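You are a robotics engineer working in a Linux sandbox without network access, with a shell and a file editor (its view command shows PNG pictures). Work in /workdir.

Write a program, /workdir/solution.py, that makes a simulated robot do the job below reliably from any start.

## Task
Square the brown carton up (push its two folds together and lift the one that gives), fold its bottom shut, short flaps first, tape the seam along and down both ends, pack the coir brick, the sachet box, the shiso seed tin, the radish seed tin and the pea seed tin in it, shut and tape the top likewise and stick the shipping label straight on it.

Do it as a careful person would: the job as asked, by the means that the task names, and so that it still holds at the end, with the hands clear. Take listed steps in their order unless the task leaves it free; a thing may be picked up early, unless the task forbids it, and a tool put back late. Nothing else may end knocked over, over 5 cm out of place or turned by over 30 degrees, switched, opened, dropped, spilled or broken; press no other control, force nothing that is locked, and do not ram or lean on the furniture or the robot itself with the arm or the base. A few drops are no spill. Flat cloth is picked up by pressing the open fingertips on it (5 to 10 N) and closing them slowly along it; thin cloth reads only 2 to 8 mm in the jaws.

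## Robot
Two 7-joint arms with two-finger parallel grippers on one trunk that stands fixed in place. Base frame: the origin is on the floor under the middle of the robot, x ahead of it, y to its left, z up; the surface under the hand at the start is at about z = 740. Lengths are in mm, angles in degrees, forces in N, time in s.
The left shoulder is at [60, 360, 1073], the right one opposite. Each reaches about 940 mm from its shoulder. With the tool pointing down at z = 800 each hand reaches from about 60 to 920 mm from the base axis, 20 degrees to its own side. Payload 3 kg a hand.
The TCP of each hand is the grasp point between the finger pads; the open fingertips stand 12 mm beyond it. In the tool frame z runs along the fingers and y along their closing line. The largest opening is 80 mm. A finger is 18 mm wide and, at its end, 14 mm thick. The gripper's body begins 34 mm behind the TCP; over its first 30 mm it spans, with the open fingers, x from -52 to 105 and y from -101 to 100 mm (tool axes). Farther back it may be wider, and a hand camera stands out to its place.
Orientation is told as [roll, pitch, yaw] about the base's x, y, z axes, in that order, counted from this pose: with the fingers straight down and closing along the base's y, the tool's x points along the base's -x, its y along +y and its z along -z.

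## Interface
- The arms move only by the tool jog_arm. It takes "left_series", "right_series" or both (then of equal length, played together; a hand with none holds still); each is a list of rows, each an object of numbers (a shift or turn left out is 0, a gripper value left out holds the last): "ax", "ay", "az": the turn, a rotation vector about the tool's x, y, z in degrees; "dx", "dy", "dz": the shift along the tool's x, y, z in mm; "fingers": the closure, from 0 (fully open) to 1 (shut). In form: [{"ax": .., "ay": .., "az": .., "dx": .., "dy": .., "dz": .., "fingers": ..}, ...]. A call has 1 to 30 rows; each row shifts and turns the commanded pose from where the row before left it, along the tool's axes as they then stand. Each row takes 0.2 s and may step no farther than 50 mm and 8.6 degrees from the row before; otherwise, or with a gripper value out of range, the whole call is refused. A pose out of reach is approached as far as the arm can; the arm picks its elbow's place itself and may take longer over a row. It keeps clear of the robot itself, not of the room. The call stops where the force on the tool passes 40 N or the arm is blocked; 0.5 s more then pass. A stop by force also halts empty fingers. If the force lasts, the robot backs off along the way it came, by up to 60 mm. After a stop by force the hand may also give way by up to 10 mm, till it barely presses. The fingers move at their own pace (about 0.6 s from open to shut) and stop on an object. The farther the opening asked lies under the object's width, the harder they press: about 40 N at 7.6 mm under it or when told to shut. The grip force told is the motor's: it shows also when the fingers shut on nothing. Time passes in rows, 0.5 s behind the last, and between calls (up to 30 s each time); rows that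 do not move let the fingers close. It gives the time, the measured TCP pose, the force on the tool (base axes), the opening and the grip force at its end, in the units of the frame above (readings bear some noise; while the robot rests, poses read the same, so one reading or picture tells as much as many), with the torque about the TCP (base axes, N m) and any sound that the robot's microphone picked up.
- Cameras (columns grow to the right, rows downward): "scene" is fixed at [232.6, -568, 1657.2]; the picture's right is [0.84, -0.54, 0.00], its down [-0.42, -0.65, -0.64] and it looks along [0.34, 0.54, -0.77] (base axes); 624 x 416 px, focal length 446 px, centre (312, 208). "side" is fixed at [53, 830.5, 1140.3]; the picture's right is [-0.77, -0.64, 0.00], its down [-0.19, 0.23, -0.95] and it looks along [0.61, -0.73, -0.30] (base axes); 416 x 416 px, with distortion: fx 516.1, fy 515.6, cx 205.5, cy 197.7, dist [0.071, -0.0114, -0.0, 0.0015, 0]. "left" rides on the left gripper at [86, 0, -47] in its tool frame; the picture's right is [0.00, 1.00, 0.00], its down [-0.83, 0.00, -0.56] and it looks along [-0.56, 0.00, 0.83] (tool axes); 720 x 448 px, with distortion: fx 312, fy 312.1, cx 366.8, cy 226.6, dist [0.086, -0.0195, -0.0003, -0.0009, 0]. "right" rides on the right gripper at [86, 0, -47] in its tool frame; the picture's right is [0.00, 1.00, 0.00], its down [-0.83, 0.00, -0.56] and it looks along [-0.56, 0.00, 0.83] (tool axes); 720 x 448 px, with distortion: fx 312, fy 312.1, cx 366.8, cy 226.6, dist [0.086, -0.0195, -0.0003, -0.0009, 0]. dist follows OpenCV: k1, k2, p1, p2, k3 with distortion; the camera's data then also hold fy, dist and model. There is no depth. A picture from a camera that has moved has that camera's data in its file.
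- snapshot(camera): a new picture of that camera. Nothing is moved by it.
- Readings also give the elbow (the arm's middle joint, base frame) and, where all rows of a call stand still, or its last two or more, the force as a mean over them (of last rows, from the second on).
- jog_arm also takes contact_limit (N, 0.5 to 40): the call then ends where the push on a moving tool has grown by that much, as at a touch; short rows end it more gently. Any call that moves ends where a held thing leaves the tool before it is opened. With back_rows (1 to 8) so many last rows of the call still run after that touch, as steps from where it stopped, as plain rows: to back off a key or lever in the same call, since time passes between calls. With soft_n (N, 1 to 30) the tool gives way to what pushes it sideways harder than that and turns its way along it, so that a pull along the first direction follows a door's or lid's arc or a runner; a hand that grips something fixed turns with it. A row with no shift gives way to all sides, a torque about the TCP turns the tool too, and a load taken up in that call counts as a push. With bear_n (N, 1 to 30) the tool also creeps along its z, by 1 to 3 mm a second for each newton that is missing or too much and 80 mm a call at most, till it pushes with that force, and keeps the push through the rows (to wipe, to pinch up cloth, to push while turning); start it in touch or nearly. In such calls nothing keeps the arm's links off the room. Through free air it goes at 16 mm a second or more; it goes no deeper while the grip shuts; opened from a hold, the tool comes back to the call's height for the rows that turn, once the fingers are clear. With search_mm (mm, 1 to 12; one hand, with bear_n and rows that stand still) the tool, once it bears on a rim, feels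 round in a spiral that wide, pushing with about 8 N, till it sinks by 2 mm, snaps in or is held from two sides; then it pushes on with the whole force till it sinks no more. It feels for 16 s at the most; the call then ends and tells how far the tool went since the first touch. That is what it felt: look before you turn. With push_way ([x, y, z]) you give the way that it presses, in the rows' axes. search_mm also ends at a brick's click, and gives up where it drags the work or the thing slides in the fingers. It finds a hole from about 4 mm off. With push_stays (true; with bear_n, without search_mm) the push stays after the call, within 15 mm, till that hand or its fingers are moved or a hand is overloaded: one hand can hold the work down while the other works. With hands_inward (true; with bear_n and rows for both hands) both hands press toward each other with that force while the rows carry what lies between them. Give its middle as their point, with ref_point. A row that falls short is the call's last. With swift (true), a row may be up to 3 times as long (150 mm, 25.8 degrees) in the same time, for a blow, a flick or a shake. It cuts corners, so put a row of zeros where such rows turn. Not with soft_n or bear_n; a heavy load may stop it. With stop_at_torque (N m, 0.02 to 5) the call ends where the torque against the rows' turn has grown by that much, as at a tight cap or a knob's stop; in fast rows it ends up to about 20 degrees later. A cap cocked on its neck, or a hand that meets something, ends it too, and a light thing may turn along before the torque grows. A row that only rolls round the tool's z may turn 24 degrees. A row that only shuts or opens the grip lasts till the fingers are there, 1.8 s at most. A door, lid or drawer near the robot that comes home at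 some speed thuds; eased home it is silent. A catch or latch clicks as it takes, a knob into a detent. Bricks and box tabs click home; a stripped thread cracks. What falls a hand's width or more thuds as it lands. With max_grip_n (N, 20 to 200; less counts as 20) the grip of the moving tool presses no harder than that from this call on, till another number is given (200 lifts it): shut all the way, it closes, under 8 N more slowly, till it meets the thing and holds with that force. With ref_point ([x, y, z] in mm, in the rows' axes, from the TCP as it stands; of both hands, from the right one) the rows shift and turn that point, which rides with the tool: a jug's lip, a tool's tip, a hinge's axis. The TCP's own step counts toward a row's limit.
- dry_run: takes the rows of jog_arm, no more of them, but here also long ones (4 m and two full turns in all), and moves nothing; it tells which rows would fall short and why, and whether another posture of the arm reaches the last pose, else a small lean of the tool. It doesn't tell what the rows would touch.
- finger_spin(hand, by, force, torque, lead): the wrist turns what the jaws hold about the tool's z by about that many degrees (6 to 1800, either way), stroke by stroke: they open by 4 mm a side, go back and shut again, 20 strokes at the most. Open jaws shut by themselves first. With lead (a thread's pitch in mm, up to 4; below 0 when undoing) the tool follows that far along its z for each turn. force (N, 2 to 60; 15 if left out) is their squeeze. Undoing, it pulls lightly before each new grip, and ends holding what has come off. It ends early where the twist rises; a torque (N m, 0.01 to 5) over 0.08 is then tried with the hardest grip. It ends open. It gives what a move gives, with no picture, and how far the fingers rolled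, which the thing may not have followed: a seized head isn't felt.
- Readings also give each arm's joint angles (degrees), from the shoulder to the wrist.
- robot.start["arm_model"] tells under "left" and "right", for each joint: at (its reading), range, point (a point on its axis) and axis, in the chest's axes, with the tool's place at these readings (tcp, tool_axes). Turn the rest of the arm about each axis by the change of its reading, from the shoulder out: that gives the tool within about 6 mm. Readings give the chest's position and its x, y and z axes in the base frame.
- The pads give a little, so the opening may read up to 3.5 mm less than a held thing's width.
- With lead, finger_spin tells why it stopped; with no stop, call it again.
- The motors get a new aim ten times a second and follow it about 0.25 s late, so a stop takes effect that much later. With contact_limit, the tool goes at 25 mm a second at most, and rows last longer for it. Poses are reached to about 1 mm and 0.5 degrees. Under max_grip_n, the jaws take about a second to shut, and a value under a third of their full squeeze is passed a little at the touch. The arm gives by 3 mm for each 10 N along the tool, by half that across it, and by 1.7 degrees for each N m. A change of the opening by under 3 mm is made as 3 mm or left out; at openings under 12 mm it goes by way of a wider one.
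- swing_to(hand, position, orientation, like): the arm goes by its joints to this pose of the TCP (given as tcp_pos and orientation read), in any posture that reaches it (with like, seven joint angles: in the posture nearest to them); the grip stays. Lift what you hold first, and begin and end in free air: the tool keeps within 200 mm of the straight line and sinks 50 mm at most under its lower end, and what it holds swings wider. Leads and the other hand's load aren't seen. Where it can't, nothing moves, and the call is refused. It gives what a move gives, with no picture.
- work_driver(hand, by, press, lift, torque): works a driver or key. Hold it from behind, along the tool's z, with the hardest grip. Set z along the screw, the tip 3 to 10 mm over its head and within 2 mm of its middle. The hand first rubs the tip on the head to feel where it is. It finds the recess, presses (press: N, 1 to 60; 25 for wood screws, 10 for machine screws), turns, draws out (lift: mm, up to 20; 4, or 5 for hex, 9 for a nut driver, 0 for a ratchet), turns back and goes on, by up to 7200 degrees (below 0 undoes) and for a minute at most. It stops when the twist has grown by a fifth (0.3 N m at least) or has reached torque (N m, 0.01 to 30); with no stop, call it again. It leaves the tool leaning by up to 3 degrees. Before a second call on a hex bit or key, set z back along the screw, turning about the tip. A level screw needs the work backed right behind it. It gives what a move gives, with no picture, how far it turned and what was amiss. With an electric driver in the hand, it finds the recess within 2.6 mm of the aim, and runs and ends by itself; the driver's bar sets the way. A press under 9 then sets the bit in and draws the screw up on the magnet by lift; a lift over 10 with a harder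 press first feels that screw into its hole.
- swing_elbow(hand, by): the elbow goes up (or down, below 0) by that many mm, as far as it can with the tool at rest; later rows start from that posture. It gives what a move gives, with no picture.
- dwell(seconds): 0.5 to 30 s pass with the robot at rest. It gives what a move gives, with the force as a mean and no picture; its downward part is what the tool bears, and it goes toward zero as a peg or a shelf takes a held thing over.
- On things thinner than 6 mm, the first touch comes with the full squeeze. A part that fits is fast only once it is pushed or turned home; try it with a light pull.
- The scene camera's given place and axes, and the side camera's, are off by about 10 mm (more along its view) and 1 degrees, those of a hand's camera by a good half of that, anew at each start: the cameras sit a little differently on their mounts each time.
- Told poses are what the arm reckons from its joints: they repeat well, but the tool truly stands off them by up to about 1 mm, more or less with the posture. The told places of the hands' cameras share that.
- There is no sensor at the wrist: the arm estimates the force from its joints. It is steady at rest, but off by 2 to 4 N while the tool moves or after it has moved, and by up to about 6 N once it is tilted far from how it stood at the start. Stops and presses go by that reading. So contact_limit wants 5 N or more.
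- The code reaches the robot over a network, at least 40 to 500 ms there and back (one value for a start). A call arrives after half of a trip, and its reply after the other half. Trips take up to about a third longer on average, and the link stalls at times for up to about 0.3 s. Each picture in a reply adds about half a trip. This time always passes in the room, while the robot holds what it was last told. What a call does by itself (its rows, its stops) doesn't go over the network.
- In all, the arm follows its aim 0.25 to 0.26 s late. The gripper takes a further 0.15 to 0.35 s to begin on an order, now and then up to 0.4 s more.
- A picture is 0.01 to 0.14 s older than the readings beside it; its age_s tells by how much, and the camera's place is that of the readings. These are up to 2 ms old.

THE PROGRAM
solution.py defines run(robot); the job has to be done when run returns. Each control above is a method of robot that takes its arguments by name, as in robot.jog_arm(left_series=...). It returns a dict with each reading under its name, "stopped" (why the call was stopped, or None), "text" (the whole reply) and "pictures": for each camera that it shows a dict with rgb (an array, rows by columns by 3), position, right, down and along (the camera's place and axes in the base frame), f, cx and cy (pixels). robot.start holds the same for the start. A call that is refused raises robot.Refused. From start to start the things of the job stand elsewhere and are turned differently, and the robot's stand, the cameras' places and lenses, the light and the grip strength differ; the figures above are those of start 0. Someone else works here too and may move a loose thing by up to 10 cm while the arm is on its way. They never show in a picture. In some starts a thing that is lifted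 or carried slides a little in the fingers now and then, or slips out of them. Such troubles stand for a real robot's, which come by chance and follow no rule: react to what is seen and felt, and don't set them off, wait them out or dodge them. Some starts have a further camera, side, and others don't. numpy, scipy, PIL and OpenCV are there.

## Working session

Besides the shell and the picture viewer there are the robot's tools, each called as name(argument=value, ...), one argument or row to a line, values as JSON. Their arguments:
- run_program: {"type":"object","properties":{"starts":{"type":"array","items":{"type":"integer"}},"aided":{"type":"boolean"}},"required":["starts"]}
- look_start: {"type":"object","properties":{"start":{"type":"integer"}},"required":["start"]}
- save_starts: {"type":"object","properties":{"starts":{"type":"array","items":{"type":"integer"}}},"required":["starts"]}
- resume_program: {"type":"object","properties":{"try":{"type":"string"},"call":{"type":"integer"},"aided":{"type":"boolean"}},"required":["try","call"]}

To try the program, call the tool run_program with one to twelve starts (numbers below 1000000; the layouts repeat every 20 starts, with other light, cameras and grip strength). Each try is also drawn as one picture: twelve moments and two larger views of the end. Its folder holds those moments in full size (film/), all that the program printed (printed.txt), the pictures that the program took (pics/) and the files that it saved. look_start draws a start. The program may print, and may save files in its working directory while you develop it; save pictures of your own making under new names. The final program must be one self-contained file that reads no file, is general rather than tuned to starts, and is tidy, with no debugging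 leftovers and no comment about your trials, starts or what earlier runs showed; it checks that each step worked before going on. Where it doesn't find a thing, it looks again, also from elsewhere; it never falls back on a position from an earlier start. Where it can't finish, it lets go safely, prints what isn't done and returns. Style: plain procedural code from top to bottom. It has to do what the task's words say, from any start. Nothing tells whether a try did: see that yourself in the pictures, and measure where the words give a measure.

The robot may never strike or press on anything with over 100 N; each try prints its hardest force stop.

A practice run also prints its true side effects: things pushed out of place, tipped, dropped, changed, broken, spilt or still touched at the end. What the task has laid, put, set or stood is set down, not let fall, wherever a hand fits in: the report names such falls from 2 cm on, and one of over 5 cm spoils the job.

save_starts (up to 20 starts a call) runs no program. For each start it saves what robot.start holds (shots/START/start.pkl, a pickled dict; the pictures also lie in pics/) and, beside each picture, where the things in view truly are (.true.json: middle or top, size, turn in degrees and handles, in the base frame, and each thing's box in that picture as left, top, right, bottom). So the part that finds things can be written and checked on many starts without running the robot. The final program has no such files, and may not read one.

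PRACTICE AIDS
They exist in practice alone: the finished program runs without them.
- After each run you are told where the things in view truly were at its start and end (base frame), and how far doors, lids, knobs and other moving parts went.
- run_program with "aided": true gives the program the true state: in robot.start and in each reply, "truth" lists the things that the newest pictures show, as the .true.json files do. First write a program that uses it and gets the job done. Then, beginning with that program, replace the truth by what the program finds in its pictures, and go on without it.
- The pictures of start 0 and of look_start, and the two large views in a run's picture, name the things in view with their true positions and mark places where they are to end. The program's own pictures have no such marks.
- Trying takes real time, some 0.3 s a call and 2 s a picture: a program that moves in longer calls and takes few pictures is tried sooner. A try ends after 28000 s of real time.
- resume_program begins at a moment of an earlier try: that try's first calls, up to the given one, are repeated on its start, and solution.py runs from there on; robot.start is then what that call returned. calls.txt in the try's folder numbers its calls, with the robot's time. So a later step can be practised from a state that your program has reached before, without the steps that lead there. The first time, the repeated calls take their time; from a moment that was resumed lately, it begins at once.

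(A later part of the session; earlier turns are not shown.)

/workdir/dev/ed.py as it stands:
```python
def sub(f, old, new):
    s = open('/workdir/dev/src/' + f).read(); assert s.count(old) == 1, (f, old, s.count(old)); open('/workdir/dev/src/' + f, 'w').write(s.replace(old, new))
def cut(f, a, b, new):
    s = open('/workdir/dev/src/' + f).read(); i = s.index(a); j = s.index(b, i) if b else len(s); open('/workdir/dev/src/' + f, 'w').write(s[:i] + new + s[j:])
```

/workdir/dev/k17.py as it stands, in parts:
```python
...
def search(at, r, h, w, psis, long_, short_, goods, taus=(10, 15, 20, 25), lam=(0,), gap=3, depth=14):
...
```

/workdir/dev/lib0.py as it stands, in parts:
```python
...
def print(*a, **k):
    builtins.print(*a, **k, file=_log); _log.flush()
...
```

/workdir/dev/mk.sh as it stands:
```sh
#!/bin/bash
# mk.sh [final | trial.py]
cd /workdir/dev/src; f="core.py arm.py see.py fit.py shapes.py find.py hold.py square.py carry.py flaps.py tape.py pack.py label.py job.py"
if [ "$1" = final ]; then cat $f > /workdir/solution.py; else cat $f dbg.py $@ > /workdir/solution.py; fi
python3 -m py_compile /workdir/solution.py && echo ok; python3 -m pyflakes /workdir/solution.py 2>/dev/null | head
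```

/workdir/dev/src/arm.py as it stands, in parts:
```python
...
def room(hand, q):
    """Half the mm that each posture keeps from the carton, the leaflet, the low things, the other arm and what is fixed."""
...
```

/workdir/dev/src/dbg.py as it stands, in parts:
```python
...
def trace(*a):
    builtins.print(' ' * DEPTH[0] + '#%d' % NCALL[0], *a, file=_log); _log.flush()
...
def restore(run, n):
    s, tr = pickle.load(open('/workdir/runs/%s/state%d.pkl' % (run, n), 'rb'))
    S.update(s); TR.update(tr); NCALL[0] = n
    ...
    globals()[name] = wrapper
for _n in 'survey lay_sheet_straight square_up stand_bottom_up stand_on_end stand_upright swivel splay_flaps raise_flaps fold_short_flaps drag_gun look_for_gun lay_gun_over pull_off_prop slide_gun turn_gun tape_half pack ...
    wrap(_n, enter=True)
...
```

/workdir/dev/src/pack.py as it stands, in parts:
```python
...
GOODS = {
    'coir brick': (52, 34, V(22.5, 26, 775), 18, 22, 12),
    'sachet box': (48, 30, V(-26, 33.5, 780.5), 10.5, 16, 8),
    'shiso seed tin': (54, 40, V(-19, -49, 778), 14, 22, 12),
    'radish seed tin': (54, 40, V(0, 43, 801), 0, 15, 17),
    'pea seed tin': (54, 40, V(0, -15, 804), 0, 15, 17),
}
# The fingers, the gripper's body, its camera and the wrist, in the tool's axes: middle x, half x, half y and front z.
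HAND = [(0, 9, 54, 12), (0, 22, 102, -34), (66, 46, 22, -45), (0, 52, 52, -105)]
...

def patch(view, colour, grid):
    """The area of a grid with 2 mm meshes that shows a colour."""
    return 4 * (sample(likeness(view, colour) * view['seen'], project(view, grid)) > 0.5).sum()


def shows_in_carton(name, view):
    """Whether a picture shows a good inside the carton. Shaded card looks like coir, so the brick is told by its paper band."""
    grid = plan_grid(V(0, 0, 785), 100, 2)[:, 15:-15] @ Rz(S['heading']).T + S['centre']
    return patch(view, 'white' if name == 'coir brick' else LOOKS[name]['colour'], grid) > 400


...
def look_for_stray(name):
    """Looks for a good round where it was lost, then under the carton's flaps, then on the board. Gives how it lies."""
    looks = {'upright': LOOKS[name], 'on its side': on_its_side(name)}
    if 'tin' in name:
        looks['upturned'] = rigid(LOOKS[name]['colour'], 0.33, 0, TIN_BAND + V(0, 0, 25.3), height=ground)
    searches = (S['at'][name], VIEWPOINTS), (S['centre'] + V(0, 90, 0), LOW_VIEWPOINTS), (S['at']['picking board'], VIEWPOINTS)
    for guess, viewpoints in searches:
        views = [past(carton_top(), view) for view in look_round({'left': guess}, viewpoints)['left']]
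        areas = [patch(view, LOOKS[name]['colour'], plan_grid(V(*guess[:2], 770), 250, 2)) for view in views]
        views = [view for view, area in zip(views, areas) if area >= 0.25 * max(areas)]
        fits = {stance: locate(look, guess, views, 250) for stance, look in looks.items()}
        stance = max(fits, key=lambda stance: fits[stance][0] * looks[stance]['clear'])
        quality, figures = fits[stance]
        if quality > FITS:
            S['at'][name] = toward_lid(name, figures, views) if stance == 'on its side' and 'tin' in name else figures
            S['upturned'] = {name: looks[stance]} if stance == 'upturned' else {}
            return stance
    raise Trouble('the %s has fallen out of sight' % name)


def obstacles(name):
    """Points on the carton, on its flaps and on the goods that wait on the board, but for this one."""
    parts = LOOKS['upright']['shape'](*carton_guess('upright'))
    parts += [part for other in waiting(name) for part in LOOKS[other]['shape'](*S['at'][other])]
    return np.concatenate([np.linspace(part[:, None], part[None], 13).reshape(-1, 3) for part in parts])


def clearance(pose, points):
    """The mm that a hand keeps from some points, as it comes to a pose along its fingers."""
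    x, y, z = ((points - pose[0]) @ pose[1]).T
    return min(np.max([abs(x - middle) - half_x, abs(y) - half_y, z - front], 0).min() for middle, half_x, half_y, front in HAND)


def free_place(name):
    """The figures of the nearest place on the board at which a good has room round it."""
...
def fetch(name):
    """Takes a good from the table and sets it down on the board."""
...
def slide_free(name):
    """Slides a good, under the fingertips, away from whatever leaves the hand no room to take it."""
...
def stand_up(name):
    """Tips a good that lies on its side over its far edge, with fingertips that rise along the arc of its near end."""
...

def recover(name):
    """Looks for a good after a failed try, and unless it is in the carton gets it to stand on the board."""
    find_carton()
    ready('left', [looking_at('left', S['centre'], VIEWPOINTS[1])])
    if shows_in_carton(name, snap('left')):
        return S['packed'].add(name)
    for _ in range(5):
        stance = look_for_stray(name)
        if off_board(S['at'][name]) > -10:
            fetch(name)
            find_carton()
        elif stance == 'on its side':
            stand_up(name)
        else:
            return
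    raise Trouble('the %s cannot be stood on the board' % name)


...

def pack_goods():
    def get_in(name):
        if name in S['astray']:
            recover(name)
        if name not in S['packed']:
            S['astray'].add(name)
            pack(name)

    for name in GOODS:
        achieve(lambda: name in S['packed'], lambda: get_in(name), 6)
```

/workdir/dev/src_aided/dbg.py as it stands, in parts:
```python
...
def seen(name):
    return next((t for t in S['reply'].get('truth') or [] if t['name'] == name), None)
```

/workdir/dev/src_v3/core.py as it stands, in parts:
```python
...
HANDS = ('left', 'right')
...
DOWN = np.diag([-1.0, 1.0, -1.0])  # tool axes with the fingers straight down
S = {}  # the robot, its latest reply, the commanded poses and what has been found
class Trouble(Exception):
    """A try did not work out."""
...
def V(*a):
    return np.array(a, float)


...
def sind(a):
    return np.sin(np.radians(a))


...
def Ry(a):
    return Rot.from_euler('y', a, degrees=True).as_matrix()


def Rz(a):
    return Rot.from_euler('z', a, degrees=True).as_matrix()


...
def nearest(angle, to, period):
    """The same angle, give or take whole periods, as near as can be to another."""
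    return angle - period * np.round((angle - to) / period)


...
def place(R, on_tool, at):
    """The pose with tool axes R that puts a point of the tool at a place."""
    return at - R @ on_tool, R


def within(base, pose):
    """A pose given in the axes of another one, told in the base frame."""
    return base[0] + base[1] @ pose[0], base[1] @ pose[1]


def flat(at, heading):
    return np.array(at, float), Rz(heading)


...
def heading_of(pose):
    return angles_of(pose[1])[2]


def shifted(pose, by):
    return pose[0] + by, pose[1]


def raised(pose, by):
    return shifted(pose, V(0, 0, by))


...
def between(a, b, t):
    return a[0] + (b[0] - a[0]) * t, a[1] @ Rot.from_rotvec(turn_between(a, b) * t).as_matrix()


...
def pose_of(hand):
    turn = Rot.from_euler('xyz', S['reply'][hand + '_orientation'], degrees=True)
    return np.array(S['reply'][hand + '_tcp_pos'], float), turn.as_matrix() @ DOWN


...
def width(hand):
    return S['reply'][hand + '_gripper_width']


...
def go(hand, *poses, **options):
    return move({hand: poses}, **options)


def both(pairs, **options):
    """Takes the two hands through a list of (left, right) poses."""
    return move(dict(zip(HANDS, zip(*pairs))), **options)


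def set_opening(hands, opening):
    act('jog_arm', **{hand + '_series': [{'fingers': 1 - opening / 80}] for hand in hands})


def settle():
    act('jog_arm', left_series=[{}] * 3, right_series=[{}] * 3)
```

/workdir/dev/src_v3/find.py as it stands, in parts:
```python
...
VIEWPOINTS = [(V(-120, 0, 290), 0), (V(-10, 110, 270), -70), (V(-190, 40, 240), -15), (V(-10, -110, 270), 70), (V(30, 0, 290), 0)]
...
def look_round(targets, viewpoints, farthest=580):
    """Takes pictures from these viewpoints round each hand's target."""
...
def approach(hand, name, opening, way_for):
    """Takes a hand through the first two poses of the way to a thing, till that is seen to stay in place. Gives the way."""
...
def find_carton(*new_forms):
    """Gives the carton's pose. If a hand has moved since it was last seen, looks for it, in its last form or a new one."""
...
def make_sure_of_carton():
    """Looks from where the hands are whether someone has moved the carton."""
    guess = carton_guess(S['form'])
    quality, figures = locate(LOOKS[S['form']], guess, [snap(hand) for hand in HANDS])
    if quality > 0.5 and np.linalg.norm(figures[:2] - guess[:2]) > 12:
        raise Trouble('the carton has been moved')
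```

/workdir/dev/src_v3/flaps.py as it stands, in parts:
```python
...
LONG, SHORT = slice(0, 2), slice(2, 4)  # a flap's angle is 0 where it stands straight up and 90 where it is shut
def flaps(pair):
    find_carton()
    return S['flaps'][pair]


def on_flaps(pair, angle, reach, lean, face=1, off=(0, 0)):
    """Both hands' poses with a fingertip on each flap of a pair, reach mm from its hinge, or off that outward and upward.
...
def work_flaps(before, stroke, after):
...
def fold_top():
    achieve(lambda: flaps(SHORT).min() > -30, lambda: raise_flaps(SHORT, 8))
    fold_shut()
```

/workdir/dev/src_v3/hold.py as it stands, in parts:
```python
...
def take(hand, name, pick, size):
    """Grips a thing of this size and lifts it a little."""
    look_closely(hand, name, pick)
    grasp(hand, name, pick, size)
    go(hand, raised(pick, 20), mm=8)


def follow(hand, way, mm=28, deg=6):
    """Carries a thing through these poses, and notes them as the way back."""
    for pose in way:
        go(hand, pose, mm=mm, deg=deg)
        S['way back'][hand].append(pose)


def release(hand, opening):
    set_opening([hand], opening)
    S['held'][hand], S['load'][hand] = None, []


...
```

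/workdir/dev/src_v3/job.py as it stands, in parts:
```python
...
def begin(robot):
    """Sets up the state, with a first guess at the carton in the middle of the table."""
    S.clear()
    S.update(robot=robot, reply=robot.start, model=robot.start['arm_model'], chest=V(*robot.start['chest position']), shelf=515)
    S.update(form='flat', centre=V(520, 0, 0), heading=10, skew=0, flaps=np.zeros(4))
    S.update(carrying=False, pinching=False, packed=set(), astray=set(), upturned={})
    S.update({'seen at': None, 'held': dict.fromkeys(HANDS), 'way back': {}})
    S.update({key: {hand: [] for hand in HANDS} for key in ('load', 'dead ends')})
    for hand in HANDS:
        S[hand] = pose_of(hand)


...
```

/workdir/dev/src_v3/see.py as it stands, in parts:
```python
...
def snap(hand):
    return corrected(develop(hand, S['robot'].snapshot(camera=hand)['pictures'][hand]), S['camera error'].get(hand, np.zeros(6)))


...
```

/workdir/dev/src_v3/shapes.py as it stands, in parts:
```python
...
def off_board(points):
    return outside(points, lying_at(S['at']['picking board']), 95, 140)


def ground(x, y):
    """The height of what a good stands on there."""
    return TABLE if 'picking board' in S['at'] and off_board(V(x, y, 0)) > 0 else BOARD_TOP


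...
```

```bash
cd /workdir/dev; cat > src/t0.py <<'E'
def rehearse(drops, then=None):
    _follow = follow
    def dropping(hand, way, **k):
        who = S['held'][hand]
        if drops.get(who) and traceback.extract_stack()[-2].name == 'pack':
            before = drops[who].pop(0)
            *rest, a, b = way
            end = between(a, b, max(1 - before / np.linalg.norm((a[0] - b[0])[:2]), 0))
            _follow(hand, [*rest, a, end])
            trace('DROP', who, before, 'at', Rz(-S['heading']) @ (end[0] - S['centre']))
            set_opening([hand], 80); settle(); set_opening([hand], 0)
            S['robot'].snapshot(camera='scene')
            raise Trouble('dropped')
        _follow(hand, way, **k)
    globals()['follow'] = dropping
    global achieve
    _achieve = achieve
    def lenient(done, action, tries=4):
        try: _achieve(done, action, tries + 1)
        except Failure as f: trace('FAILED', f)
    achieve = lenient
    pack_goods()
    achieve = _achieve
    if then:
        try: then()
        except Failure as f: trace('FAILED', f)
E
cat > src/t1.py <<'E'
def trial():
    restore("145_start807", 520); S['seen at'] = None; S['upturned'] = {}
    for hand in HANDS: S[hand] = pose_of(hand)
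    S['astray'].add('coir brick'); S['at']['coir brick'][:2] = S['left'][0][:2]
    rehearse({'coir brick': [230, 190], 'sachet box': [190, 160], 'shiso seed tin': [160], 'radish seed tin': [170], 'pea seed tin': [130]})
E
./mk.sh t0.py t1.py
cat > dl.sh <<'E'
#!/bin/bash
grep -hE "DROP|stray|grip|TROUBLE|FAILED|CRASH|in carton True|fetch|stand_up|slide_free|END|tight|out of reach|stopped|MOVED brown|draw_out|File|Error" /workdir/runs/$1_*/log.txt | grep -v "TROUBLE dropped" | sed "s/np.float64//g; s/'//g; s/the commanded pose is now the measured one//" | cut -c1-${2:-210}; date
E
chmod +x dl.sh
```

```text
ok
```

resume_program(
  try="144_start807",
  call=539,
  aided=true,
)

```text
start 807: the program ran to its end; ended at 2214 s after 921 calls; force stops 0; side effects: kit feed was dropped, not set down; kit pea was dropped, not set down; kit shiso was dropped, not set down; sachet box was let fall 6 cm into its place; shiso seed tin was let fall 6 cm into its place; pea seed tin was let fall 17 cm into its place; picture: runs/147_start807/film.png
truly, at the start (base frame, mm): brown carton middle [410.0, 105.0, 742.0], turned -90.0 degrees; coir brick middle [385.0, 419.0, 763.0], turned 76.0 degrees; brown carton inside top [365.0, 105.0, 818.0], turned -90.0 degrees; sachet box middle [519.0, 379.0, 761.0], turned 69.0 degrees; shiso seed tin middle [567.0, 463.0, 766.0], turned 65.0 degrees; radish seed tin middle [479.0, 489.0, 766.0], turned 75.0 degrees; pea seed tin middle [391.0, 515.0, 766.0], turned 85.0 degrees; shipping label middle [472.0, -400.0, 815.0], turned -90.0 degrees; brown carton back top flap middle [499.0, -45.0, 751.0], turned to 0.0 degrees (shut 90.0, open 0.0); carton leaflet middle [735.0, -190.0, 873.0], turned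 -90.0 degrees; picking board middle [465.0, 443.0, 743.0], turned 73.0 degrees; brown carton front top flap middle [499.0, 105.0, 742.0], turned to 0.0 degrees (shut 90.0, open 0.0); brown carton left top flap middle [495.0, 140.0, 748.0], turned to 0.0 degrees (shut 90.0, open 0.0); brown carton back wall middle [410.0, -45.0, 751.0], turned to 178.0 degrees (shut 90.0, open 0.0); brown carton right wall middle [410.0, -80.0, 744.0], turned to 2.0 degrees (shut 90.0, open 0.0); brown carton left wall middle [410.0, 140.0, 748.0], turned to 2.0 degrees (shut 90.0, open 0.0)
truly, at the end (base frame, mm): brown carton middle [437.0, -26.0, 792.0], turned 136.0 degrees; coir brick middle [455.0, 29.0, 763.0], turned 137.0 degrees; brown carton inside top [490.0, 30.0, 748.0], turned 136.0 degrees; sachet box middle [483.0, 108.0, 771.0], turned -44.0 degrees; shiso seed tin middle [518.0, 356.0, 766.0], turned -85.0 degrees; radish seed tin middle [501.0, -42.0, 774.0], turned -135.0 degrees; pea seed tin middle [398.0, 55.0, 774.0], turned -118.0 degrees; shipping label middle [472.0, -400.0, 815.0], turned -90.0 degrees; brown carton back top flap middle [564.0, 114.0, 858.0], turned to -66.3 degrees (shut 90.0, open 0.0); brown carton right top flap middle [380.0, 133.0, 851.0], turned to -71.4 degrees (shut 90.0, open 0.0); brown carton back wall middle [540.0, 88.0, 792.0], turned to 91.5 degrees (shut 90.0, open 0.0); brown carton front top flap middle [412.0, -51.0, 858.0], turned to -66.2 degrees (shut 90.0, open 0.0); brown carton right wall middle [407.0, 109.0, 792.0], turned to 88.5 degrees (shut 90.0, open 0.0); brown carton left top flap middle [596.0, -70.0, 851.0], turned to -72.5 degrees (shut 90.0, open 0.0); brown carton left wall middle [569.0, -46.0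, 792.0], turned to 88.5 degrees (shut 90.0, open 0.0); brown carton back bottom flap middle [513.0, 61.0, 742.0], turned to 90.0 degrees (shut 90.0, open 0.0)
truly, parts that move: brown carton back top flap turns from 90 (shut) to 0 (open) degrees: 0 at the start, -66.4 to 0 on the way, -66.3 at the end; brown carton front top flap turns from 90 (shut) to 0 (open) degrees: 0 at the start, -67.1 to 0 on the way, -66.2 at the end; brown carton left top flap turns from 90 (shut) to 0 (open) degrees: 0 at the start, -73.6 to 0 on the way, -72.5 at the end; brown carton back wall turns from 90 (shut) to 0 (open) degrees: 178 at the start, 91.5 to 178 on the way, 91.5 at the end; brown carton right wall turns from 90 (shut) to 0 (open) degrees: 2 at the start, 2 to 88.5 on the way, 88.5 at the end; brown carton left wall turns from 90 (shut) to 0 (open) degrees: 2 at the start, 2 to 88.5 on the way, 88.5 at the end; brown carton right top flap turns from 90 (shut) to 0 (open) degrees: -71.5 at the start, -71.5 to -71.3 on the way, -71.4 at the end; brown carton back bottom flap turns from 90 (shut) to 0 (open) degrees: 90 at the start, 90 to 90 on the way, 90 at the end
```

```bash
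/workdir/dev/dl.sh 147
```

```text
 #543 stray upright [399.9 329.5  90.4] q 0.41 true {centre: [402.0, 329.0, 760.0], yaw: 90.0, tilt: 5} local [-279.9  121.6    0. ]
 #543 fetch coir brick t=944
  #543 tight left -2/3
  #543 tight left -3/3
  #543 grip [ -0. -13.   0.] [  0. -13. -17.] clear 14 13
 #584 stray upright [401.9 400.9  72.7] q 0.39 true {centre: [402.0, 400.0, 763.0], yaw: 73.0, tilt: 0} local [-333.1  169.     0. ]
 #612 DROP coir brick 230 at [-215.   104.   933.2]
 #646 stray upright [422.1 274.8  92.7] q 0.48 true {centre: [423.0, 274.0, 757.0], yaw: 93.0, tilt: 0} local [-224.   102.6    0. ]
 #646 fetch coir brick t=1096
  #646 grip [-0. 26.  3.] [  0.  26. -17.] clear -14 6
 #684 stray upright [398.4 399.9  73.5] q 0.39 true {centre: [399.0, 399.0, 763.0], yaw: 73.0, tilt: 0} local [-328.6  191.4    0. ]
 #710 DROP coir brick 190 at [-174.8   92.9  934.6]
 #744 stray upright [501.5 269.6 139. ] q 0.43 true {centre: [502.0, 269.0, 757.0], yaw: 139.0, tilt: 180} local [-163.2  176.     0. ]
 #744 fetch coir brick t=1234
  #744 grip [ 0. 26. 49.] [  0.  26. -17.] clear 18 6
 #780 stray upright [398.3 401.3  73.4] q 0.43 true {centre: [399.0, 401.0, 763.0], yaw: 73.0, tilt: 180} local [-329.5  193.5    0. ]
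 #816 in carton True [(coir, [26.0, 26.0, 763.0], 174)]
 #841 [stopped in row 4 (left hand): the held thing left the tool; ]
 #841 TROUBLE stopped in row 4 (left hand): the held thing left the tool;  [(pack, 1739), (dropping, 2035), (follow, 886), (go, 188)] L [520.9 379.5 900. ] [0.4 0.  0.8] R [ 467.7 -199.9 1075. ] [-2.3 -2.1 -1.2
 #868 stray upright [530.2 369.6  71. ] q 0.44 true {centre: [531.0, 369.0, 761.0], yaw: 71.0, tilt: 0} local [-210.9  270.9    0. ]
 #896 DROP sachet box 160 at [-75.9 103.9 940.5]
 #915 in carton True [(coir, [25.0, 25.0, 763.0], 174), (sach, [43.0, -51.0, 771.0], 90)]
 #941 DROP shiso seed tin 160 at [-86.9 160.7 942.2]
 #973 stray upturned [622.2 287.9  -1.7] q 1.39 true {centre: [623.0, 287.0, 760.0], yaw: -95.0, tilt: 180} local [-87.6 278.3   0. ]
 #973 fetch shiso seed tin t=1550
  #973 grip [ -0.  -0. -60.] [ -0.  -0. -60.] clear 26 32
 #1011 stray upturned [533.4 360.6  74. ] q 1.17 true {centre: [534.0, 360.0, 766.0], yaw: -95.0, tilt: 180} local [-201.6  266.5    0. ]
 #1040 ["stopped in row 10 (left hand): the force on the tool changed by as much as was asked; the commanded pose now lies on the rows line, as far along as the tool go"]
 #1041 TROUBLE the shiso seed tin did not reach its place [(pack, 1744)] L [530.1  50.8 819. ] [1.6 0.2 0.5] R [ 466.  -200.2 1075. ] [-1.  -2.3 -0.4]
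 #1074 stray upturned [532.4 358.4  75.9] q 1.16 true {centre: [533.0, 358.0, 766.0], yaw: -92.0, tilt: 180} local [-198.9  264.6    0. ]
 #1103 ["stopped in row 10 (left hand): the force on the tool changed by as much as was asked; the commanded pose now lies on the rows line, as far along as the tool go"]
 #1104 TROUBLE the shiso seed tin did not reach its place [(pack, 1744)] L [525.9  51.  818.9] [1.  0.3 2.3] R [ 466.9 -199.6 1075. ] [-1.8 -1.2  0.5]
 #1137 stray upturned [533.4 358.2  74.9] q 1.15 true {centre: [534.0, 358.0, 766.0], yaw: -91.0, tilt: 180} local [-198.1  265.     0. ]
 #1166 ["stopped in row 10 (left hand): the force on the tool changed by as much as was asked; the commanded pose now lies on the rows line, as far along as the tool go"]
 #1167 TROUBLE the shiso seed tin did not reach its place [(pack, 1744)] L [527.   51.9 818.7] [ 1.4 -1.1  3.6] R [ 467.  -199.4 1075. ] [-2.3 -0.9 -0.1]
 #1200 stray upturned [534.6 357.9  76.3] q 1.16 true {centre: [536.0, 357.0, 766.0], yaw: -92.0, tilt: 180} local [-197.3  265.5    0. ]
 #1229 ["stopped in row 11 (left hand): the force on the tool changed by as much as was asked; the commanded pose now lies on the rows line, as far along as the tool go"]
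 #1230 TROUBLE the shiso seed tin did not reach its place [(pack, 1744)] L [529.9  50.7 818.4] [-1.2 -1.3  4.4] R [ 467.  -199.4 1075. ] [-0.5 -1.4  0.4]
 #1263 stray upturned [534.5 358.4  77.4] q 1.18 true {centre: [536.0, 358.0, 766.0], yaw: -92.0, tilt: 180} local [-195.4  266.2    0. ]
 #1289 [stopped in row 5 (left hand): the held thing left the tool; ]
 #1289 TROUBLE stopped in row 5 (left hand): the held thing left the tool;  [(pack, 1739), (dropping, 2040), (follow, 886), (go, 188)] L [534.5 353.9 930.1] [-1.8 -2.2 -0.8] R [ 468.  -198.6 1075. ] [-1.7 -1.  
 #1316 stray upturned [517.4 354.4  78.5] q 1.08 true {centre: [519.0, 354.0, 766.0], yaw: -81.0, tilt: 180} local [-204.7  251.5    0. ]
 #1346 ["stopped in row 11 (left hand): the force on the tool changed by as much as was asked; the commanded pose now lies on the rows line, as far along as the tool go"]
 #1347 TROUBLE the shiso seed tin did not reach its place [(pack, 1744)] L [528.4  52.  818.8] [0.9 0.1 1.4] R [ 467.9 -198.4 1075. ] [-2.8  0.3  1.1]
#1356 FAILED the shiso seed tin did not reach its place
 #1380 DROP radish seed tin 170 at [-113.3   86.4  953.4]
 #1399 in carton True [(coir, [25.0, 25.0, 763.0], 175), (sach, [56.0, -52.0, 771.0], 90), (radi, [-59.0, 46.0, 774.0], 89)]
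 #1422 DROP pea seed tin 130 at [-108.9   89.5  958.4]
 #1441 in carton True [(coir, [22.0, 25.0, 763.0], 175), (sach, [55.0, -53.0, 771.0], 90), (radi, [-60.0, 46.0, 774.0], 89), (pea , [82.0, 44.0, 774.0], 89)]
#1441 END t=2214 cpu 94
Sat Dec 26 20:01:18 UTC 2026
```

```bash
cd /workdir/dev; cat > f2.py <<'E'
import glob, re, numpy as np, collections
runs = 0; out = []
for d in sorted(glob.glob('/workdir/runs/*_start*'), key=lambda d: int(d.split('/')[-1].split('_')[0])):
    try: t = open(d + '/log.txt').read()
    except Exception: continue
    if 'def trial' in open(d + '/solution.py').read() or ' pack coir' not in t: continue
    runs += 1; c = None; who = None
    for l in t.split('\n'):
        m = re.search(r'carton upright \[ *([-\d.]+) +([-\d.]+) +([-\d.]+)', l)
        if m: c = np.array(list(map(float, m.groups())))
        m = re.search(r'#\d+ pack (\w+)', l)
        if m: who = m[1]
        m = re.search(r"TROUBLE .*left the tool.*\('(pack|fetch)'.* L \[ *([-\d.]+) +([-\d.]+) +([-\d.]+)", l)
        if m:
            p = np.array(list(map(float, m.groups()[1:]))); a = np.radians(-c[2]); v = p[:2] - c[:2]
            out.append((d.split('/')[-1], who, m[1], round(v[0]*np.cos(a)-v[1]*np.sin(a)), round(v[0]*np.sin(a)+v[1]*np.cos(a)), round(p[2])))
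print(runs, 'runs', len(out), 'slips')
print('; '.join('%s %s %s (%d,%d) z%d' % (o[0], o[1], o[2][0], *o[3:]) for o in out))
E
python3 f2.py; cat src/flaps.py
```

```text
44 runs 14 slips
112_start217 radish p (-352,144) z931; 134_start416 sachet p (-162,237) z800; 134_start411 shiso p (-183,401) z877; 134_start411 shiso p (-182,402) z814; 134_start411 pea p (-294,263) z901; 134_start406 coir p (-320,325) z928; 134_start415 sachet p (-301,400) z930; 136_start614 pea p (-203,230) z945; 136_start611 radish p (-143,175) z945; 140_start705 radish p (-183,173) z943; 140_start705 radish p (-208,203) z800; 140_start713 shiso p (-85,143) z941; 142_start719 radish p (-257,328) z880; 145_start807 radish p (-333,301) z894


# ---------------------------------------------------------------- flaps

LONG, SHORT = slice(0, 2), slice(2, 4)  # a flap's angle is 0 where it stands straight up and 90 where it is shut


def flaps(pair):
    find_carton()
    return S['flaps'][pair]


def on_flaps(pair, angle, reach, lean, face=1, off=(0, 0)):
    """Both hands' poses with a fingertip on each flap of a pair, reach mm from its hinge, or off that outward and upward.

    The fingers are on the flaps' outer faces, or with face -1 on their inner ones. The hands lean and their cameras face outward."""
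    poses, up = [], V(0, 0, 1)
    half, drop = (112, 5.75) if pair is SHORT else (77, 1.75)
    for side in (1, -1):
        out = side * (V(-1, 0, 0) if pair is SHORT else V(0, 1, 0))
        hinge = (half + off[0]) * out + (S['top'] - drop + off[1]) * up
        R = frame(-out * sind(lean) - up * cosd(lean), out)
        along, normal = up * cosd(angle) - out * sind(angle), face * (out * cosd(angle) + up * sind(angle))
        if face == 1 and angle < -lean:
            pose = place(R, V(-10.75, 0, reach - 63), hinge + 75 * along)
        else:
            pose = place(R, V(0, 0, 12), hinge + reach * along + (1.75 + 9 * abs(R[:, 0] @ normal)) * normal)
        poses.append(within(flat(S['centre'], S['heading']), pose))
    return poses


def work_flaps(before, stroke, after):
    ready_both(before + stroke[::3] + after)
    make_sure_of_carton()
    both(before[1:], opening=0, mm=15)
    both(stroke, mm=8)
    act('dwell', seconds=3)
    both(after, mm=15)


def splay_flaps(pair, to):
    """Bends two flaps outward from inside. They spring back by two fifths of the way."""
    work_flaps([on_flaps(pair, 0, reach, 12, -1, (-8, 0)) for reach in (105, 60)],
               [on_flaps(pair, angle, 60, np.interp(angle, [-40, 0], [0, 12]), -1) for angle in np.arange(0, to - 1, -7.5)],
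               [on_flaps(pair, to * share, 60, 0, -1) for share in (0.85, 0.7, 0.5)] + [on_flaps(pair, -60, 60, 0, -1, (10, 80))])
    S['flaps'][pair] = 0.56 * to


def raise_flaps(pair, to):
    """Bends two splayed flaps up and inward."""
    start, lean = min(flaps(pair).min() - 2, -30), 30 * (pair is LONG)
    stroke = [on_flaps(pair, angle, np.interp(angle, [-75, -30, 30, 90], [50, 60, 60, 42]), np.interp(angle, [-50, 60], [0, lean]))
              for angle in np.arange(to, start, -7.5)[::-1]]
    easing = [on_flaps(pair, to * share, 55, lean * 5 / 6) for share in (0.75, 0.4)]
    work_flaps([on_flaps(pair, start, 50, 0, 1, off) for off in ((20, 70), (14, 0))], stroke,
               easing + [on_flaps(pair, to * 0.3, 60, lean * 2 / 3, 1, (25, 90))])
    S['flaps'][pair] = 0.65 * to - 17


def fold_short_flaps():
    """Folds the short flaps far into the carton, so that they spring back no farther than level."""
    start = min(flaps(SHORT).min(), 0)
    stroke = [on_flaps(SHORT, angle, np.interp(angle, [30, 90, 150], [60, 44, 35]), 14)
              for angle in np.arange(155, start - 1, -7.75)[::-1]]
    work_flaps([on_flaps(SHORT, start, 60, 14, 1, off) for off in ((12, 50), (12, 0))], stroke,
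               stroke[-2:-12:-3] + [on_flaps(SHORT, 70, 50, 14, 1, (10, 90))])
    S['flaps'][SHORT] = 88


def fold_shut():
    """Folds the short flaps in, then the long ones over them."""
    achieve(lambda: flaps(SHORT).min() > 55, fold_short_flaps)
    achieve(lambda: flaps(LONG).min() > 28, lambda: raise_flaps(LONG, 90 if S['form'] == 'bottom up' else 95))


def fold_bottom():
    set_carton(WORKING)
    achieve(lambda: flaps(LONG).max() < -35, lambda: splay_flaps(LONG, -90))
    fold_shut()


def open_top():
    set_carton(WORKING)
    achieve(lambda: flaps(LONG).max() < -55, lambda: splay_flaps(LONG, -120))
    achieve(lambda: flaps(SHORT).max() < -58, lambda: splay_flaps(SHORT, -127.5))


def fold_top():
    achieve(lambda: flaps(SHORT).min() > -30, lambda: raise_flaps(SHORT, 8))
    fold_shut()
```

```bash
cd /workdir/dev; python3 - <<'E'
import glob, re
o = []
for d in sorted(glob.glob('/workdir/runs/1[34]*_start*')):
    try: L = open(d + '/log.txt').read().split('\n')
    except Exception: continue
    for i, l in enumerate(L):
        if 'fold_short_flaps' in l and 'TROUBLE' not in l:
            n = next((x for x in L[i + 1:] if ' carton ' in x and 'true' in x), '')
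            m = re.search(r'carton (\w+).*\[(.*)\] true.*/\d+ (.*)', n)
            if m: o.append('%s%s:%s|%s' % (m[1][0], d[-3:], ','.join('%.0f' % float(v) for v in m[2].split()[-2:]), ','.join(re.findall(r'(?:le|ri)[TB]=(\d+)', m[3]))))
print(' '.join(x for x in o if x[0] == 'u')); print(' '.join(x for x in o if x[0] == 'b')[:900])
E
sed -n 1,200p src/shapes.py | cut -c1-150; tail -n 22 ../runs/143_start711/log.txt | cut -c1-200
```

```text
u406:88,89|87,88 u409:90,89|89,89 u411:90,89|89,89 u415:89,89|88,89 u416:90,90|86,89 u418:90,88|88,88 u603:90,88|88,90 u606:90,88|86,87 u608:90,88|88,88 u611:90,89|89,90 u613:90,89|88,87 u614:90,88|88,87 u619:90,88|88,88 u700:90,89|88,90 u701:89,88|88,87 u702:90,89|87,88 u704:90,90|89,88 u705:90,89|88,89 u707:90,89|89,90 u710:90,88|88,87 u713:90,89|89,89 u706:90,88|85,88 u708:89,88|87,88 u709:90,88|87,88 u711:90,88|88,88 u712:90,88|88,89 u714:90,89|88,88 u715:90,89|90,87 u716:90,88|88,90 u717:90,89|90,87 u719:90,88|87,88 u711:90,88|95,81 u807:89,89|86,90
b406:88,88|87,86 b409:88,88|86,88 b411:88,88|86,86 b415:88,88|86,89 b416:88,88|87,88 b418:88,88|87,88 b521:88,88|87,89 b603:88,88|86,87 b606:88,88|84,86 b608:88,88|86,87 b611:88,88|87,88 b613:88,88|86,89 b614:88,88|87,88 b619:89,88|87,89 b700:88,89|87,87 b701:88,88|86,89 b702:89,88|86,88 b704:88,88|86,88 b705:88,88|86,88 b707:88,88|87,89 b710:88,89|85,88 b713:88,88|88,88 b706:89,88|85,87 b708:88,88|87,86 b709:88,88|86,88 b711:88,88|87,86 b712:88,88|86,88 b714:88,88|85,88 b715:88,88|88,88 b716:88,88|86,87 b717:88,88|88,87 b719:88,88|88,88 b807:88,88|87,87


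# ---------------------------------------------------------------- the shapes of things, as lists of convex parts

HALF_LENGTH, HALF_WIDTH = 113.75, 78.5  # of the carton, outside
TOPS = {'bottom up': 918.75, 'upright': 845.5}  # the height of the carton's face that is on top
BOARD_TOP, GUN_MIDDLE, FEEDER_TOP = 746.0, 769.0, 815.0


def block(xs, ys, zs):
    return np.array([(x, y, z) for x in xs for y in ys for z in zs], float)


def disc(x, y, z, radius):
    return np.array([(x + radius * cosd(a), y + radius * sind(a), z) for a in range(0, 360, 15)])


def drum(x, y, zs, radius):
    return np.vstack([disc(x, y, z, radius) for z in zs])


def laid(parts, x, y, heading, z=0):
    turn = Rz(heading).T
    return [part @ turn + V(x, y, z) for part in parts]


def outside(points, pose, *halves):
    """How far points lie outside a rectangle or a box round a pose."""
    return (abs((points - pose[0]) @ pose[1])[..., :len(halves)] - halves).max(-1)


def off_board(points):
    return outside(points, lying_at(S['at']['picking board']), 95, 140)


def ground(x, y):
    """The height of what a good stands on there."""
    return TABLE if 'picking board' in S['at'] and off_board(V(x, y, 0)) > 0 else BOARD_TOP


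def rigid(colour, clear, turn, *parts, height=lambda x, y: 0):
    """A thing of one colour that lies level; clear is the share of its outline that stands out, turn how far it may be turned."""
    def shape(x, y, heading):
        return laid(parts, x, y, heading, height(x, y))
    return dict(shape=shape, parts=parts, colour=colour, clear=clear, turn=turn, spread=V(20, 20, 10))


def tube_shape(x, y, heading, lean):
    """The opened carton, lying on an end wall with its long walls leaning. x and y are those of its middle at height 900."""
    parts = [block((-50.5, 50.5), (-78.5, 78.5), (0, 226)), block((-126.5, 126.5), (-78.5, 78.5), (4, 222)),
             block((-123, 123), (-73, 73), (0, 226))]
    slant = np.array([(1, 0, 0), (0, 1, 0), (0, sind(lean), cosd(lean))])
    return laid([part @ slant + V(0, (TABLE - 900) * slant[2, 1] / slant[2, 2], TABLE) for part in parts], x, y, heading)


def standing(top):
    """The standing carton, its end walls skewed by shear, with the angles of the two long flaps and the two short ones on top."""
    def shape(x, y, heading, shear, *flaps):
        parts = [block((-112, 112), (-78, 78), (TABLE - 0.5, top))]
        for angle, turn, (hinge, drop, half) in zip(flaps, (90, -90, 180, 0), [(77, 1.75, 107.5)] * 2 + [(112, 5.75, 72)] * 2):
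            parts.append((block((-1.75, 1.75), (-half, half), (0, 75)) @ Ry(-angle).T + V(hinge, 0, top - drop)) @ Rz(turn).T)
        return laid([part + np.outer(part[:, 1], V(sind(shear), 0, 0)) for part in parts], x, y, heading)
    return dict(shape=shape, colour='card', clear=0.9, turn=36, spread=V(20, 20, 10, 3, 15, 15, 15, 15))


LABEL = block((-50.3, 50.3), (-38.3, 38.3), (0,))
COIR_END = np.vstack([block((-25.7, 25.7), (24, 49.7), (33,)), block((-25.7, 25.7), (49.7,), (0.5,))])  # beside the paper band
TIN_BAND = drum(0, 0, (-12.3, 12.3), 26.7)  # the coloured part of a tin's side
LOOKS = {
    'flat': rigid('card', 0.85, 36, block((-50.5, 50.5), (-182, 184), (741, 747)), block((-126.5, 126.5), (-179, 35), (744, 752)),
                  block((-123.5, 123.5), (35, 181), (744, 749))),
    'tube': dict(shape=tube_shape, colour='card', clear=0.8, turn=36, spread=V(20, 20, 10, 10)),
    'bottom up': standing(TOPS['bottom up']),
    'on end': rigid('card', 0.85, 36, block((-89.5, 89.5), (-78, 78), (TABLE, 966))),
    'upright': standing(TOPS['upright']),
    'picking board': rigid('pale', 0.75, 90, block((-95, 95), (-140, 140), (744, BOARD_TOP))),
    'coir brick': rigid('coir', 0.8, 90, COIR_END, COIR_END * V(1, -1, 1), height=ground),
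    'sachet box': rigid('yellow', 0.95, 90, block((-23.8, 23.8), (-42.3, 42.3), (0, 29.5)), height=ground),
    'shiso seed tin': rigid('purple', 0.9, 0, disc(0, 0, 40, 24.2), height=ground),
    'radish seed tin': rigid('red', 0.9, 0, disc(0, 0, 40, 24.2), height=ground),
    'pea seed tin': rigid('green', 0.9, 0, disc(0, 0, 40, 24.2), height=ground),
    'tape gun': rigid('red', 0.95, 72, block((-152.5, -22.5), (-28, -7), (754.5, 783)), disc(36.4, 9.6, 794, 38)),
    'label': rigid('white', 0.95, 36, LABEL + V(0, 0, FEEDER_TOP)),
}
#693 raise_flaps slice(0, 2, None) 95 t=1153
 #703 ['stopped in row 9 (right hand): the force on the tool passed its limit at 46 N (the readings are from after the stop); the commanded pose is now the measured one']
 #703 TROUBLE stopped in row 9 (right hand): the force on the tool passed its limit at 46 N (the readings are from after the stop); the commanded pose is now the measured one [('raise_flaps', 1204), (
#704 let_go t=1173
#716 carton upright [549.8 -49.1 -45.8  -1.6 -10.7   8.3  90.   24. ] true [495.0, -105.0, 792.0] 134.0/90 baT=-10 frT=7 leT=95 riT=81
#716 raise_flaps slice(0, 2, None) 95 t=1190
 #725 ['stopped in row 18 (right hand): the force on the tool passed its limit at 48 N (the readings are from after the stop); the commanded pose is now the measured on']
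 #725 TROUBLE stopped in row 18 (right hand): the force on the tool passed its limit at 48 N (the readings are from after the stop); the commanded pose is now the measured one [('raise_flaps', 1204), 
#726 let_go t=1208
#739 carton upright [542.2 -57.  -46.4  -1.8 -10.2   8.5  90.   24.2] true [487.0, -112.0, 792.0] 134.0/90 baT=-10 frT=7 leT=95 riT=81
#739 raise_flaps slice(0, 2, None) 95 t=1223
 #750 ['stopped in row 18 (right hand): the force on the tool passed its limit at 51 N (the readings are from after the stop); the commanded pose is now the measured on']
 #750 TROUBLE stopped in row 18 (right hand): the force on the tool passed its limit at 51 N (the readings are from after the stop); the commanded pose is now the measured one [('raise_flaps', 1204), 
#751 let_go t=1242
#762 carton upright [534.6 -65.6 -46.7  -2.2 -10.    7.3  90.   23.4] true [479.0, -120.0, 792.0] 133.0/90 baT=-10 frT=7 leT=95 riT=81
#762 raise_flaps slice(0, 2, None) 95 t=1256
 #773 ['stopped in row 18 (right hand): the force on the tool passed its limit at 48 N (the readings are from after the stop); the commanded pose is now the measured on']
 #773 TROUBLE stopped in row 18 (right hand): the force on the tool passed its limit at 48 N (the readings are from after the stop); the commanded pose is now the measured one [('raise_flaps', 1204), 
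#774 let_go t=1274
#785 carton upright [525.7 -73.5 -47.3  -2.3  -9.8   6.9  90.   22.9] true [470.0, -128.0, 792.0] 133.0/90 baT=-10 frT=7 leT=95 riT=81
#785 FAILED stopped in row 18 (right hand): the force on the tool passed its limit at 48 N (the readings are from after the stop); the commanded pose is now the measured one
#785 END t=1289 cpu 24
```

```bash
cd /workdir/dev; python3 recov.py 144 2>&1 | cut -c1-200 | tail -n 12; python3 - <<'E'
from ed import *
sub('flaps.py', '''def work_flaps(before, stroke, after):''', '''def work_flaps(before, stroke, after, opening=0):''')
sub('flaps.py', "both(before[1:], opening=0, mm=15)", "both(before[1:], opening=opening, mm=15)")
cut('flaps.py', 'def raise_flaps', 'def fold_bottom', '''def raising(pair, to):
    """Both hands' poses before, in and after a stroke that bends two splayed flaps up and inward."""
    start, lean = min(flaps(pair).min() - 2, -30), 30 * (pair is LONG)
    stroke = [on_flaps(pair, angle, np.interp(angle, [-75, -30, 30, 90], [50, 60, 60, 42]), np.interp(angle, [-50, 60], [0, lean]))
              for angle in np.arange(to, start, -7.5)[::-1]]
    easing = [on_flaps(pair, to * share, 55, lean * 5 / 6) for share in (0.75, 0.4)]
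    return ([on_flaps(pair, start, 50, 0, 1, off) for off in ((20, 70), (14, 0))], stroke,
            easing + [on_flaps(pair, to * 0.3, 60, lean * 2 / 3, 1, (25, 90))])


def raise_flaps(pair, to):
    work_flaps(*raising(pair, to))
    S['flaps'][pair] = 0.65 * to - 17


def fold_short_flaps():
    """Folds the short flaps far into the carton, so that they spring back no farther than level, unless goods may lie under them."""
    start, end = min(flaps(SHORT).min(), 0), 116 if S['misplaced'] else 155
    stroke = [on_flaps(SHORT, angle, np.interp(angle, [30, 90, 150], [60, 44, 35]), 14)
              for angle in np.arange(end, start - 1, -7.75)[::-1]]
    work_flaps([on_flaps(SHORT, start, 60, 14, 1, off) for off in ((12, 50), (12, 0))], stroke,
               stroke[-2:-12:-3] + [on_flaps(SHORT, 70, 50, 14, 1, (10, 90))])
    S['flaps'][SHORT] = 0.57 * end


def trap_short_flaps():
    """Holds the short flaps down with the left hand's open fingers, while the right hand bends a long flap over them."""
    before, stroke, after = raising(LONG, 95)
    hold = on_flaps(LONG, 103, 42, 10)[0]
    for pair in before + stroke + after:
        pair[0] = hold
    before[0][0] = after[-1][0] = raised(hold, 90)
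    set_opening(['right'], 0)
    work_flaps(before, stroke, after, opening=None)
    S['flaps'][1:] = 45, 88, 88


def fold_shut():
    """Folds the short flaps in, then the long ones over them."""
    achieve(lambda: flaps(SHORT).min() > 55, fold_short_flaps)
    if S['misplaced']:
        achieve(lambda: flaps(LONG).max() > 28, trap_short_flaps)
    achieve(lambda: flaps(LONG).min() > 28, lambda: raise_flaps(LONG, 90 if S['form'] == 'bottom up' else 95))


''')
sub('job.py', "astray=set(), upturned={})", "astray=set(), misplaced=[], upturned={})")
sub('pack.py', '''def patch(view''', '''def place_for(name):
    """A good's place in the carton and how it is held there: its own, or a spare one for each time that it has found no room."""
    slot, *manner = GOODS['shiso seed tin' if 'tin' in name else name][2:]
    places = [GOODS[name][2:]] + [(slot * V(x, y, 1), *manner) for x, y in ((-1, 1), (1, -1), (-1, -1), (1, 1))]
    return places[S['misplaced'].count(name) % len(places)]


def patch(view''')
sub('pack.py', '''then on the board. Gives how it lies."""''', '''then on the board. Gives how it lies, if seen."""''')
sub('pack.py', '''            return stance
    raise Trouble('the %s has fallen out of sight' % name)
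''', '''            return stance
    return None
''')
cut('pack.py', 'def recover(name)', 'def pack_goods', '''def has_fallen_in(name, viewpoints):
    """Looks into the carton for a good, and notes it as packed if it is there."""
    if any(shows_in_carton(name, view) for view in look_round({'left': S['centre']}, viewpoints)['left']):
        S['packed'].add(name)
        S['misplaced'].append(name)
    return name in S['packed']


def recover(name):
    """Looks for a good after a failed try, and unless it is in the carton gets it to stand on the board."""
    find_carton()
    if has_fallen_in(name, VIEWPOINTS[1:2]):
        return
    for _ in range(5):
        stance = look_for_stray(name)
        if not stance:
            if has_fallen_in(name, VIEWPOINTS):
                return
            raise Trouble('the %s has fallen out of sight' % name)
        if off_board(S['at'][name]) > -10:
            fetch(name)
            find_carton()
        elif stance == 'on its side':
            stand_up(name)
        else:
            return
    raise Trouble('the %s cannot be stood on the board' % name)


def pack(name):
    """Takes a good with the left hand and sets it down in its place in the carton, or on what has fallen there."""
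    (size, height), (slot, lean, pitch, bite) = GOODS[name][:2], place_for(name)
    box = flat(find_carton()[0], S['heading'] - S['skew'] + 180)
    facing = -90 if slot[1] > 0 or not lean else 90
    grip = place(Ry(pitch) @ DOWN, V(0, 0, 12), V(0, 0, height / 2 - bite))
    drop = within(box, within((slot, Ry(-np.sign(slot[0]) * lean) @ Rz(facing)), grip))
    over = shifted(drop, box[1] @ V(0, -8 * np.sign(slot[1]) * bool(lean), 150))
    yaw, points = nearest(heading_of(box) + facing, 0, 360), obstacles(name)

    def way_for(good):
        headings, wanted = (range(-80, 81, 5), yaw) if 'tin' in name else (nearest(good[2] + V(-90, 90), yaw / 2, 360), yaw / 2)
        picks = {heading: within(flat(V(*good[:2], ground(*good[:2]) + height / 2), heading), grip) for heading in headings}
        pick = picks[max(picks, key=lambda heading: min(clearance(picks[heading], points), 12) - 0.05 * abs(heading - wanted))]
        return [raised(pick, 170), raised(pick, 110), pick, raised(pick, 150), over, drop]

    pick, *to_carton = approach('left', name, size + 18, way_for)[2:5]
    if clearance(pick, points) < 0 and abs(free_place(name) - S['at'][name])[:2].max() > 10:
        return slide_free(name)
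    make_sure_of_carton()
    take('left', name, pick, size)
    follow('left', to_carton)
    go('left', raised(over, -60 if S['misplaced'] else -100), mm=20)
    go('left', raised(drop, 38), drop, mm=4, contact_limit=7)
    settle()
    if abs(width('left') - size) > 5:
        raise Trouble('the %s has slipped' % name)
    if S['left'][0][2] - drop[0][2] > (HEADROOM - slot[2] - height / 2 if S['misplaced'] else 15):
        S['misplaced'].append(name)
        raise Trouble('the %s finds no room in the carton' % name)
    release('left', size + 5)
    settle()
    go('left', shifted(S['left'], box[1] @ V(-np.sign(slot[0]) * 30 * sind(lean), 0, 30)), mm=8)
    go('left', over)
    if name in S['upturned'] or shows_in_carton(name, snap('left')):
        S['packed'].add(name)


''')
sub('pack.py', "lambda: get_in(name), 6)", "lambda: get_in(name), 9)")
sub('pack.py', "# The fingers, the gripper's body", "HEADROOM = 836  # the height that no good may pass, under the shut flaps\n# The fingers, the gripper's body")
sub('dbg.py', "fold_short_flaps drag_gun", "fold_short_flaps trap_short_flaps drag_gun")
E
cat > src/t1.py <<'E'
def trial():
    restore("145_start807", 520); S['seen at'] = None; S['upturned'] = {}
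    for hand in HANDS: S[hand] = pose_of(hand)
    S['packed'] = set(GOODS) - {'shiso seed tin'}; S['astray'] = set(); S['misplaced'] = ['sachet box', 'shiso seed tin']
    S['at']['shiso seed tin'] = V(518, 356, 0); S['astray'].add('shiso seed tin')
    pack_goods(); fold_top(); achieve(half_is_taped, tape_half)
E
./mk.sh t1.py; tail -n 3 ../runs/147_start807/calls.txt
cat > dl.sh <<'E'
#!/bin/bash
grep -hE "DROP|stray|grip|TROUBLE|FAILED|CRASH|in carton True|fetch|stand_up|slide_free|END|out of reach|stopped in|MOVED brown|File|Error|_flaps|$3XXX" /workdir/runs/$1_*/log.txt | grep -vE "TROUBLE dropped|changed by as much|\['stopped" | sed "s/np.float64//g; s/'//g; s/the commanded pose is now the measured one//; s/\.0//g; s/  */ /g" | cut -c1-${2:-190}; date
E
```

```text
start801 186 ['l x7 656_..681_ t=1036.2']
start803 211 ['l x7 683_..705_ t=1039.4', 'r x18 962_..1029 t=1493.3']
start805 186 ['l x7 730_..755_ t=1237.5']
start807 137 ['l x7 605_..632_ t=928.7', 'l x7 638_..668_ t=974.8', 'l x7 674_..705_ t=1021.9', 'l x7 711_..740_ t=1069.3', 'l x6 746_..761_ t=1116.0']
start809 192 ['l x7 735_..760_ t=1058.1']
start813 168 []
start814 177 ['l x7 622_..642_ t=1150.7']
start818 163 []
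start820 181 ['r x11 872_..912_ t=1490.3']
start826 174 []
ok
1458 2212.1 s jog_arm
1459 2214.0 s jog_arm
1460 2214.2 s snapshot
```

```bash
cd /workdir/dev; cat > src/t1.py <<'E'
def trial():
    restore("145_start807", 520); S['seen at'] = None; S['upturned'] = {}
    for hand in HANDS: S[hand] = pose_of(hand)
    S['astray'].add('coir brick'); S['at']['coir brick'][:2] = S['left'][0][:2]
    rehearse({'sachet box': [160]}, lambda: (fold_top(), achieve(half_is_taped, tape_half)))
E
./mk.sh t0.py t1.py; python3 - <<'E'
from PIL import Image
import os
d='/workdir/runs/144_start809/pics/'
fs=sorted(f for f in os.listdir(d) if f.endswith('left.png') and 660<int(f.split('_')[0])<900)
print(fs)
W=Image.new('RGB',(1440,900))
for i,f in enumerate(fs[:30]):
    W.paste(Image.open(d+f).resize((240,150)),((i%6)*240,(i//6)*150))
W.crop((0,0,1440,750)).save('/tmp/m.png')
E
```

```text
ok
['664_left.png', '670_left.png', '679_left.png', '680_left.png', '684_left.png', '698_left.png', '704_left.png', '710_left.png', '711_left.png', '716_left.png', '731_left.png', '735_left.png', '743_left.png', '745_left.png', '747_left.png', '749_left.png', '751_left.png', '760_left.png', '768_left.png', '769_left.png', '773_left.png', '787_left.png', '793_left.png', '801_left.png', '814_left.png', '819_left.png', '831_left.png', '841_left.png', '853_left.png', '859_left.png', '871_left.png', '875_left.png']
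```

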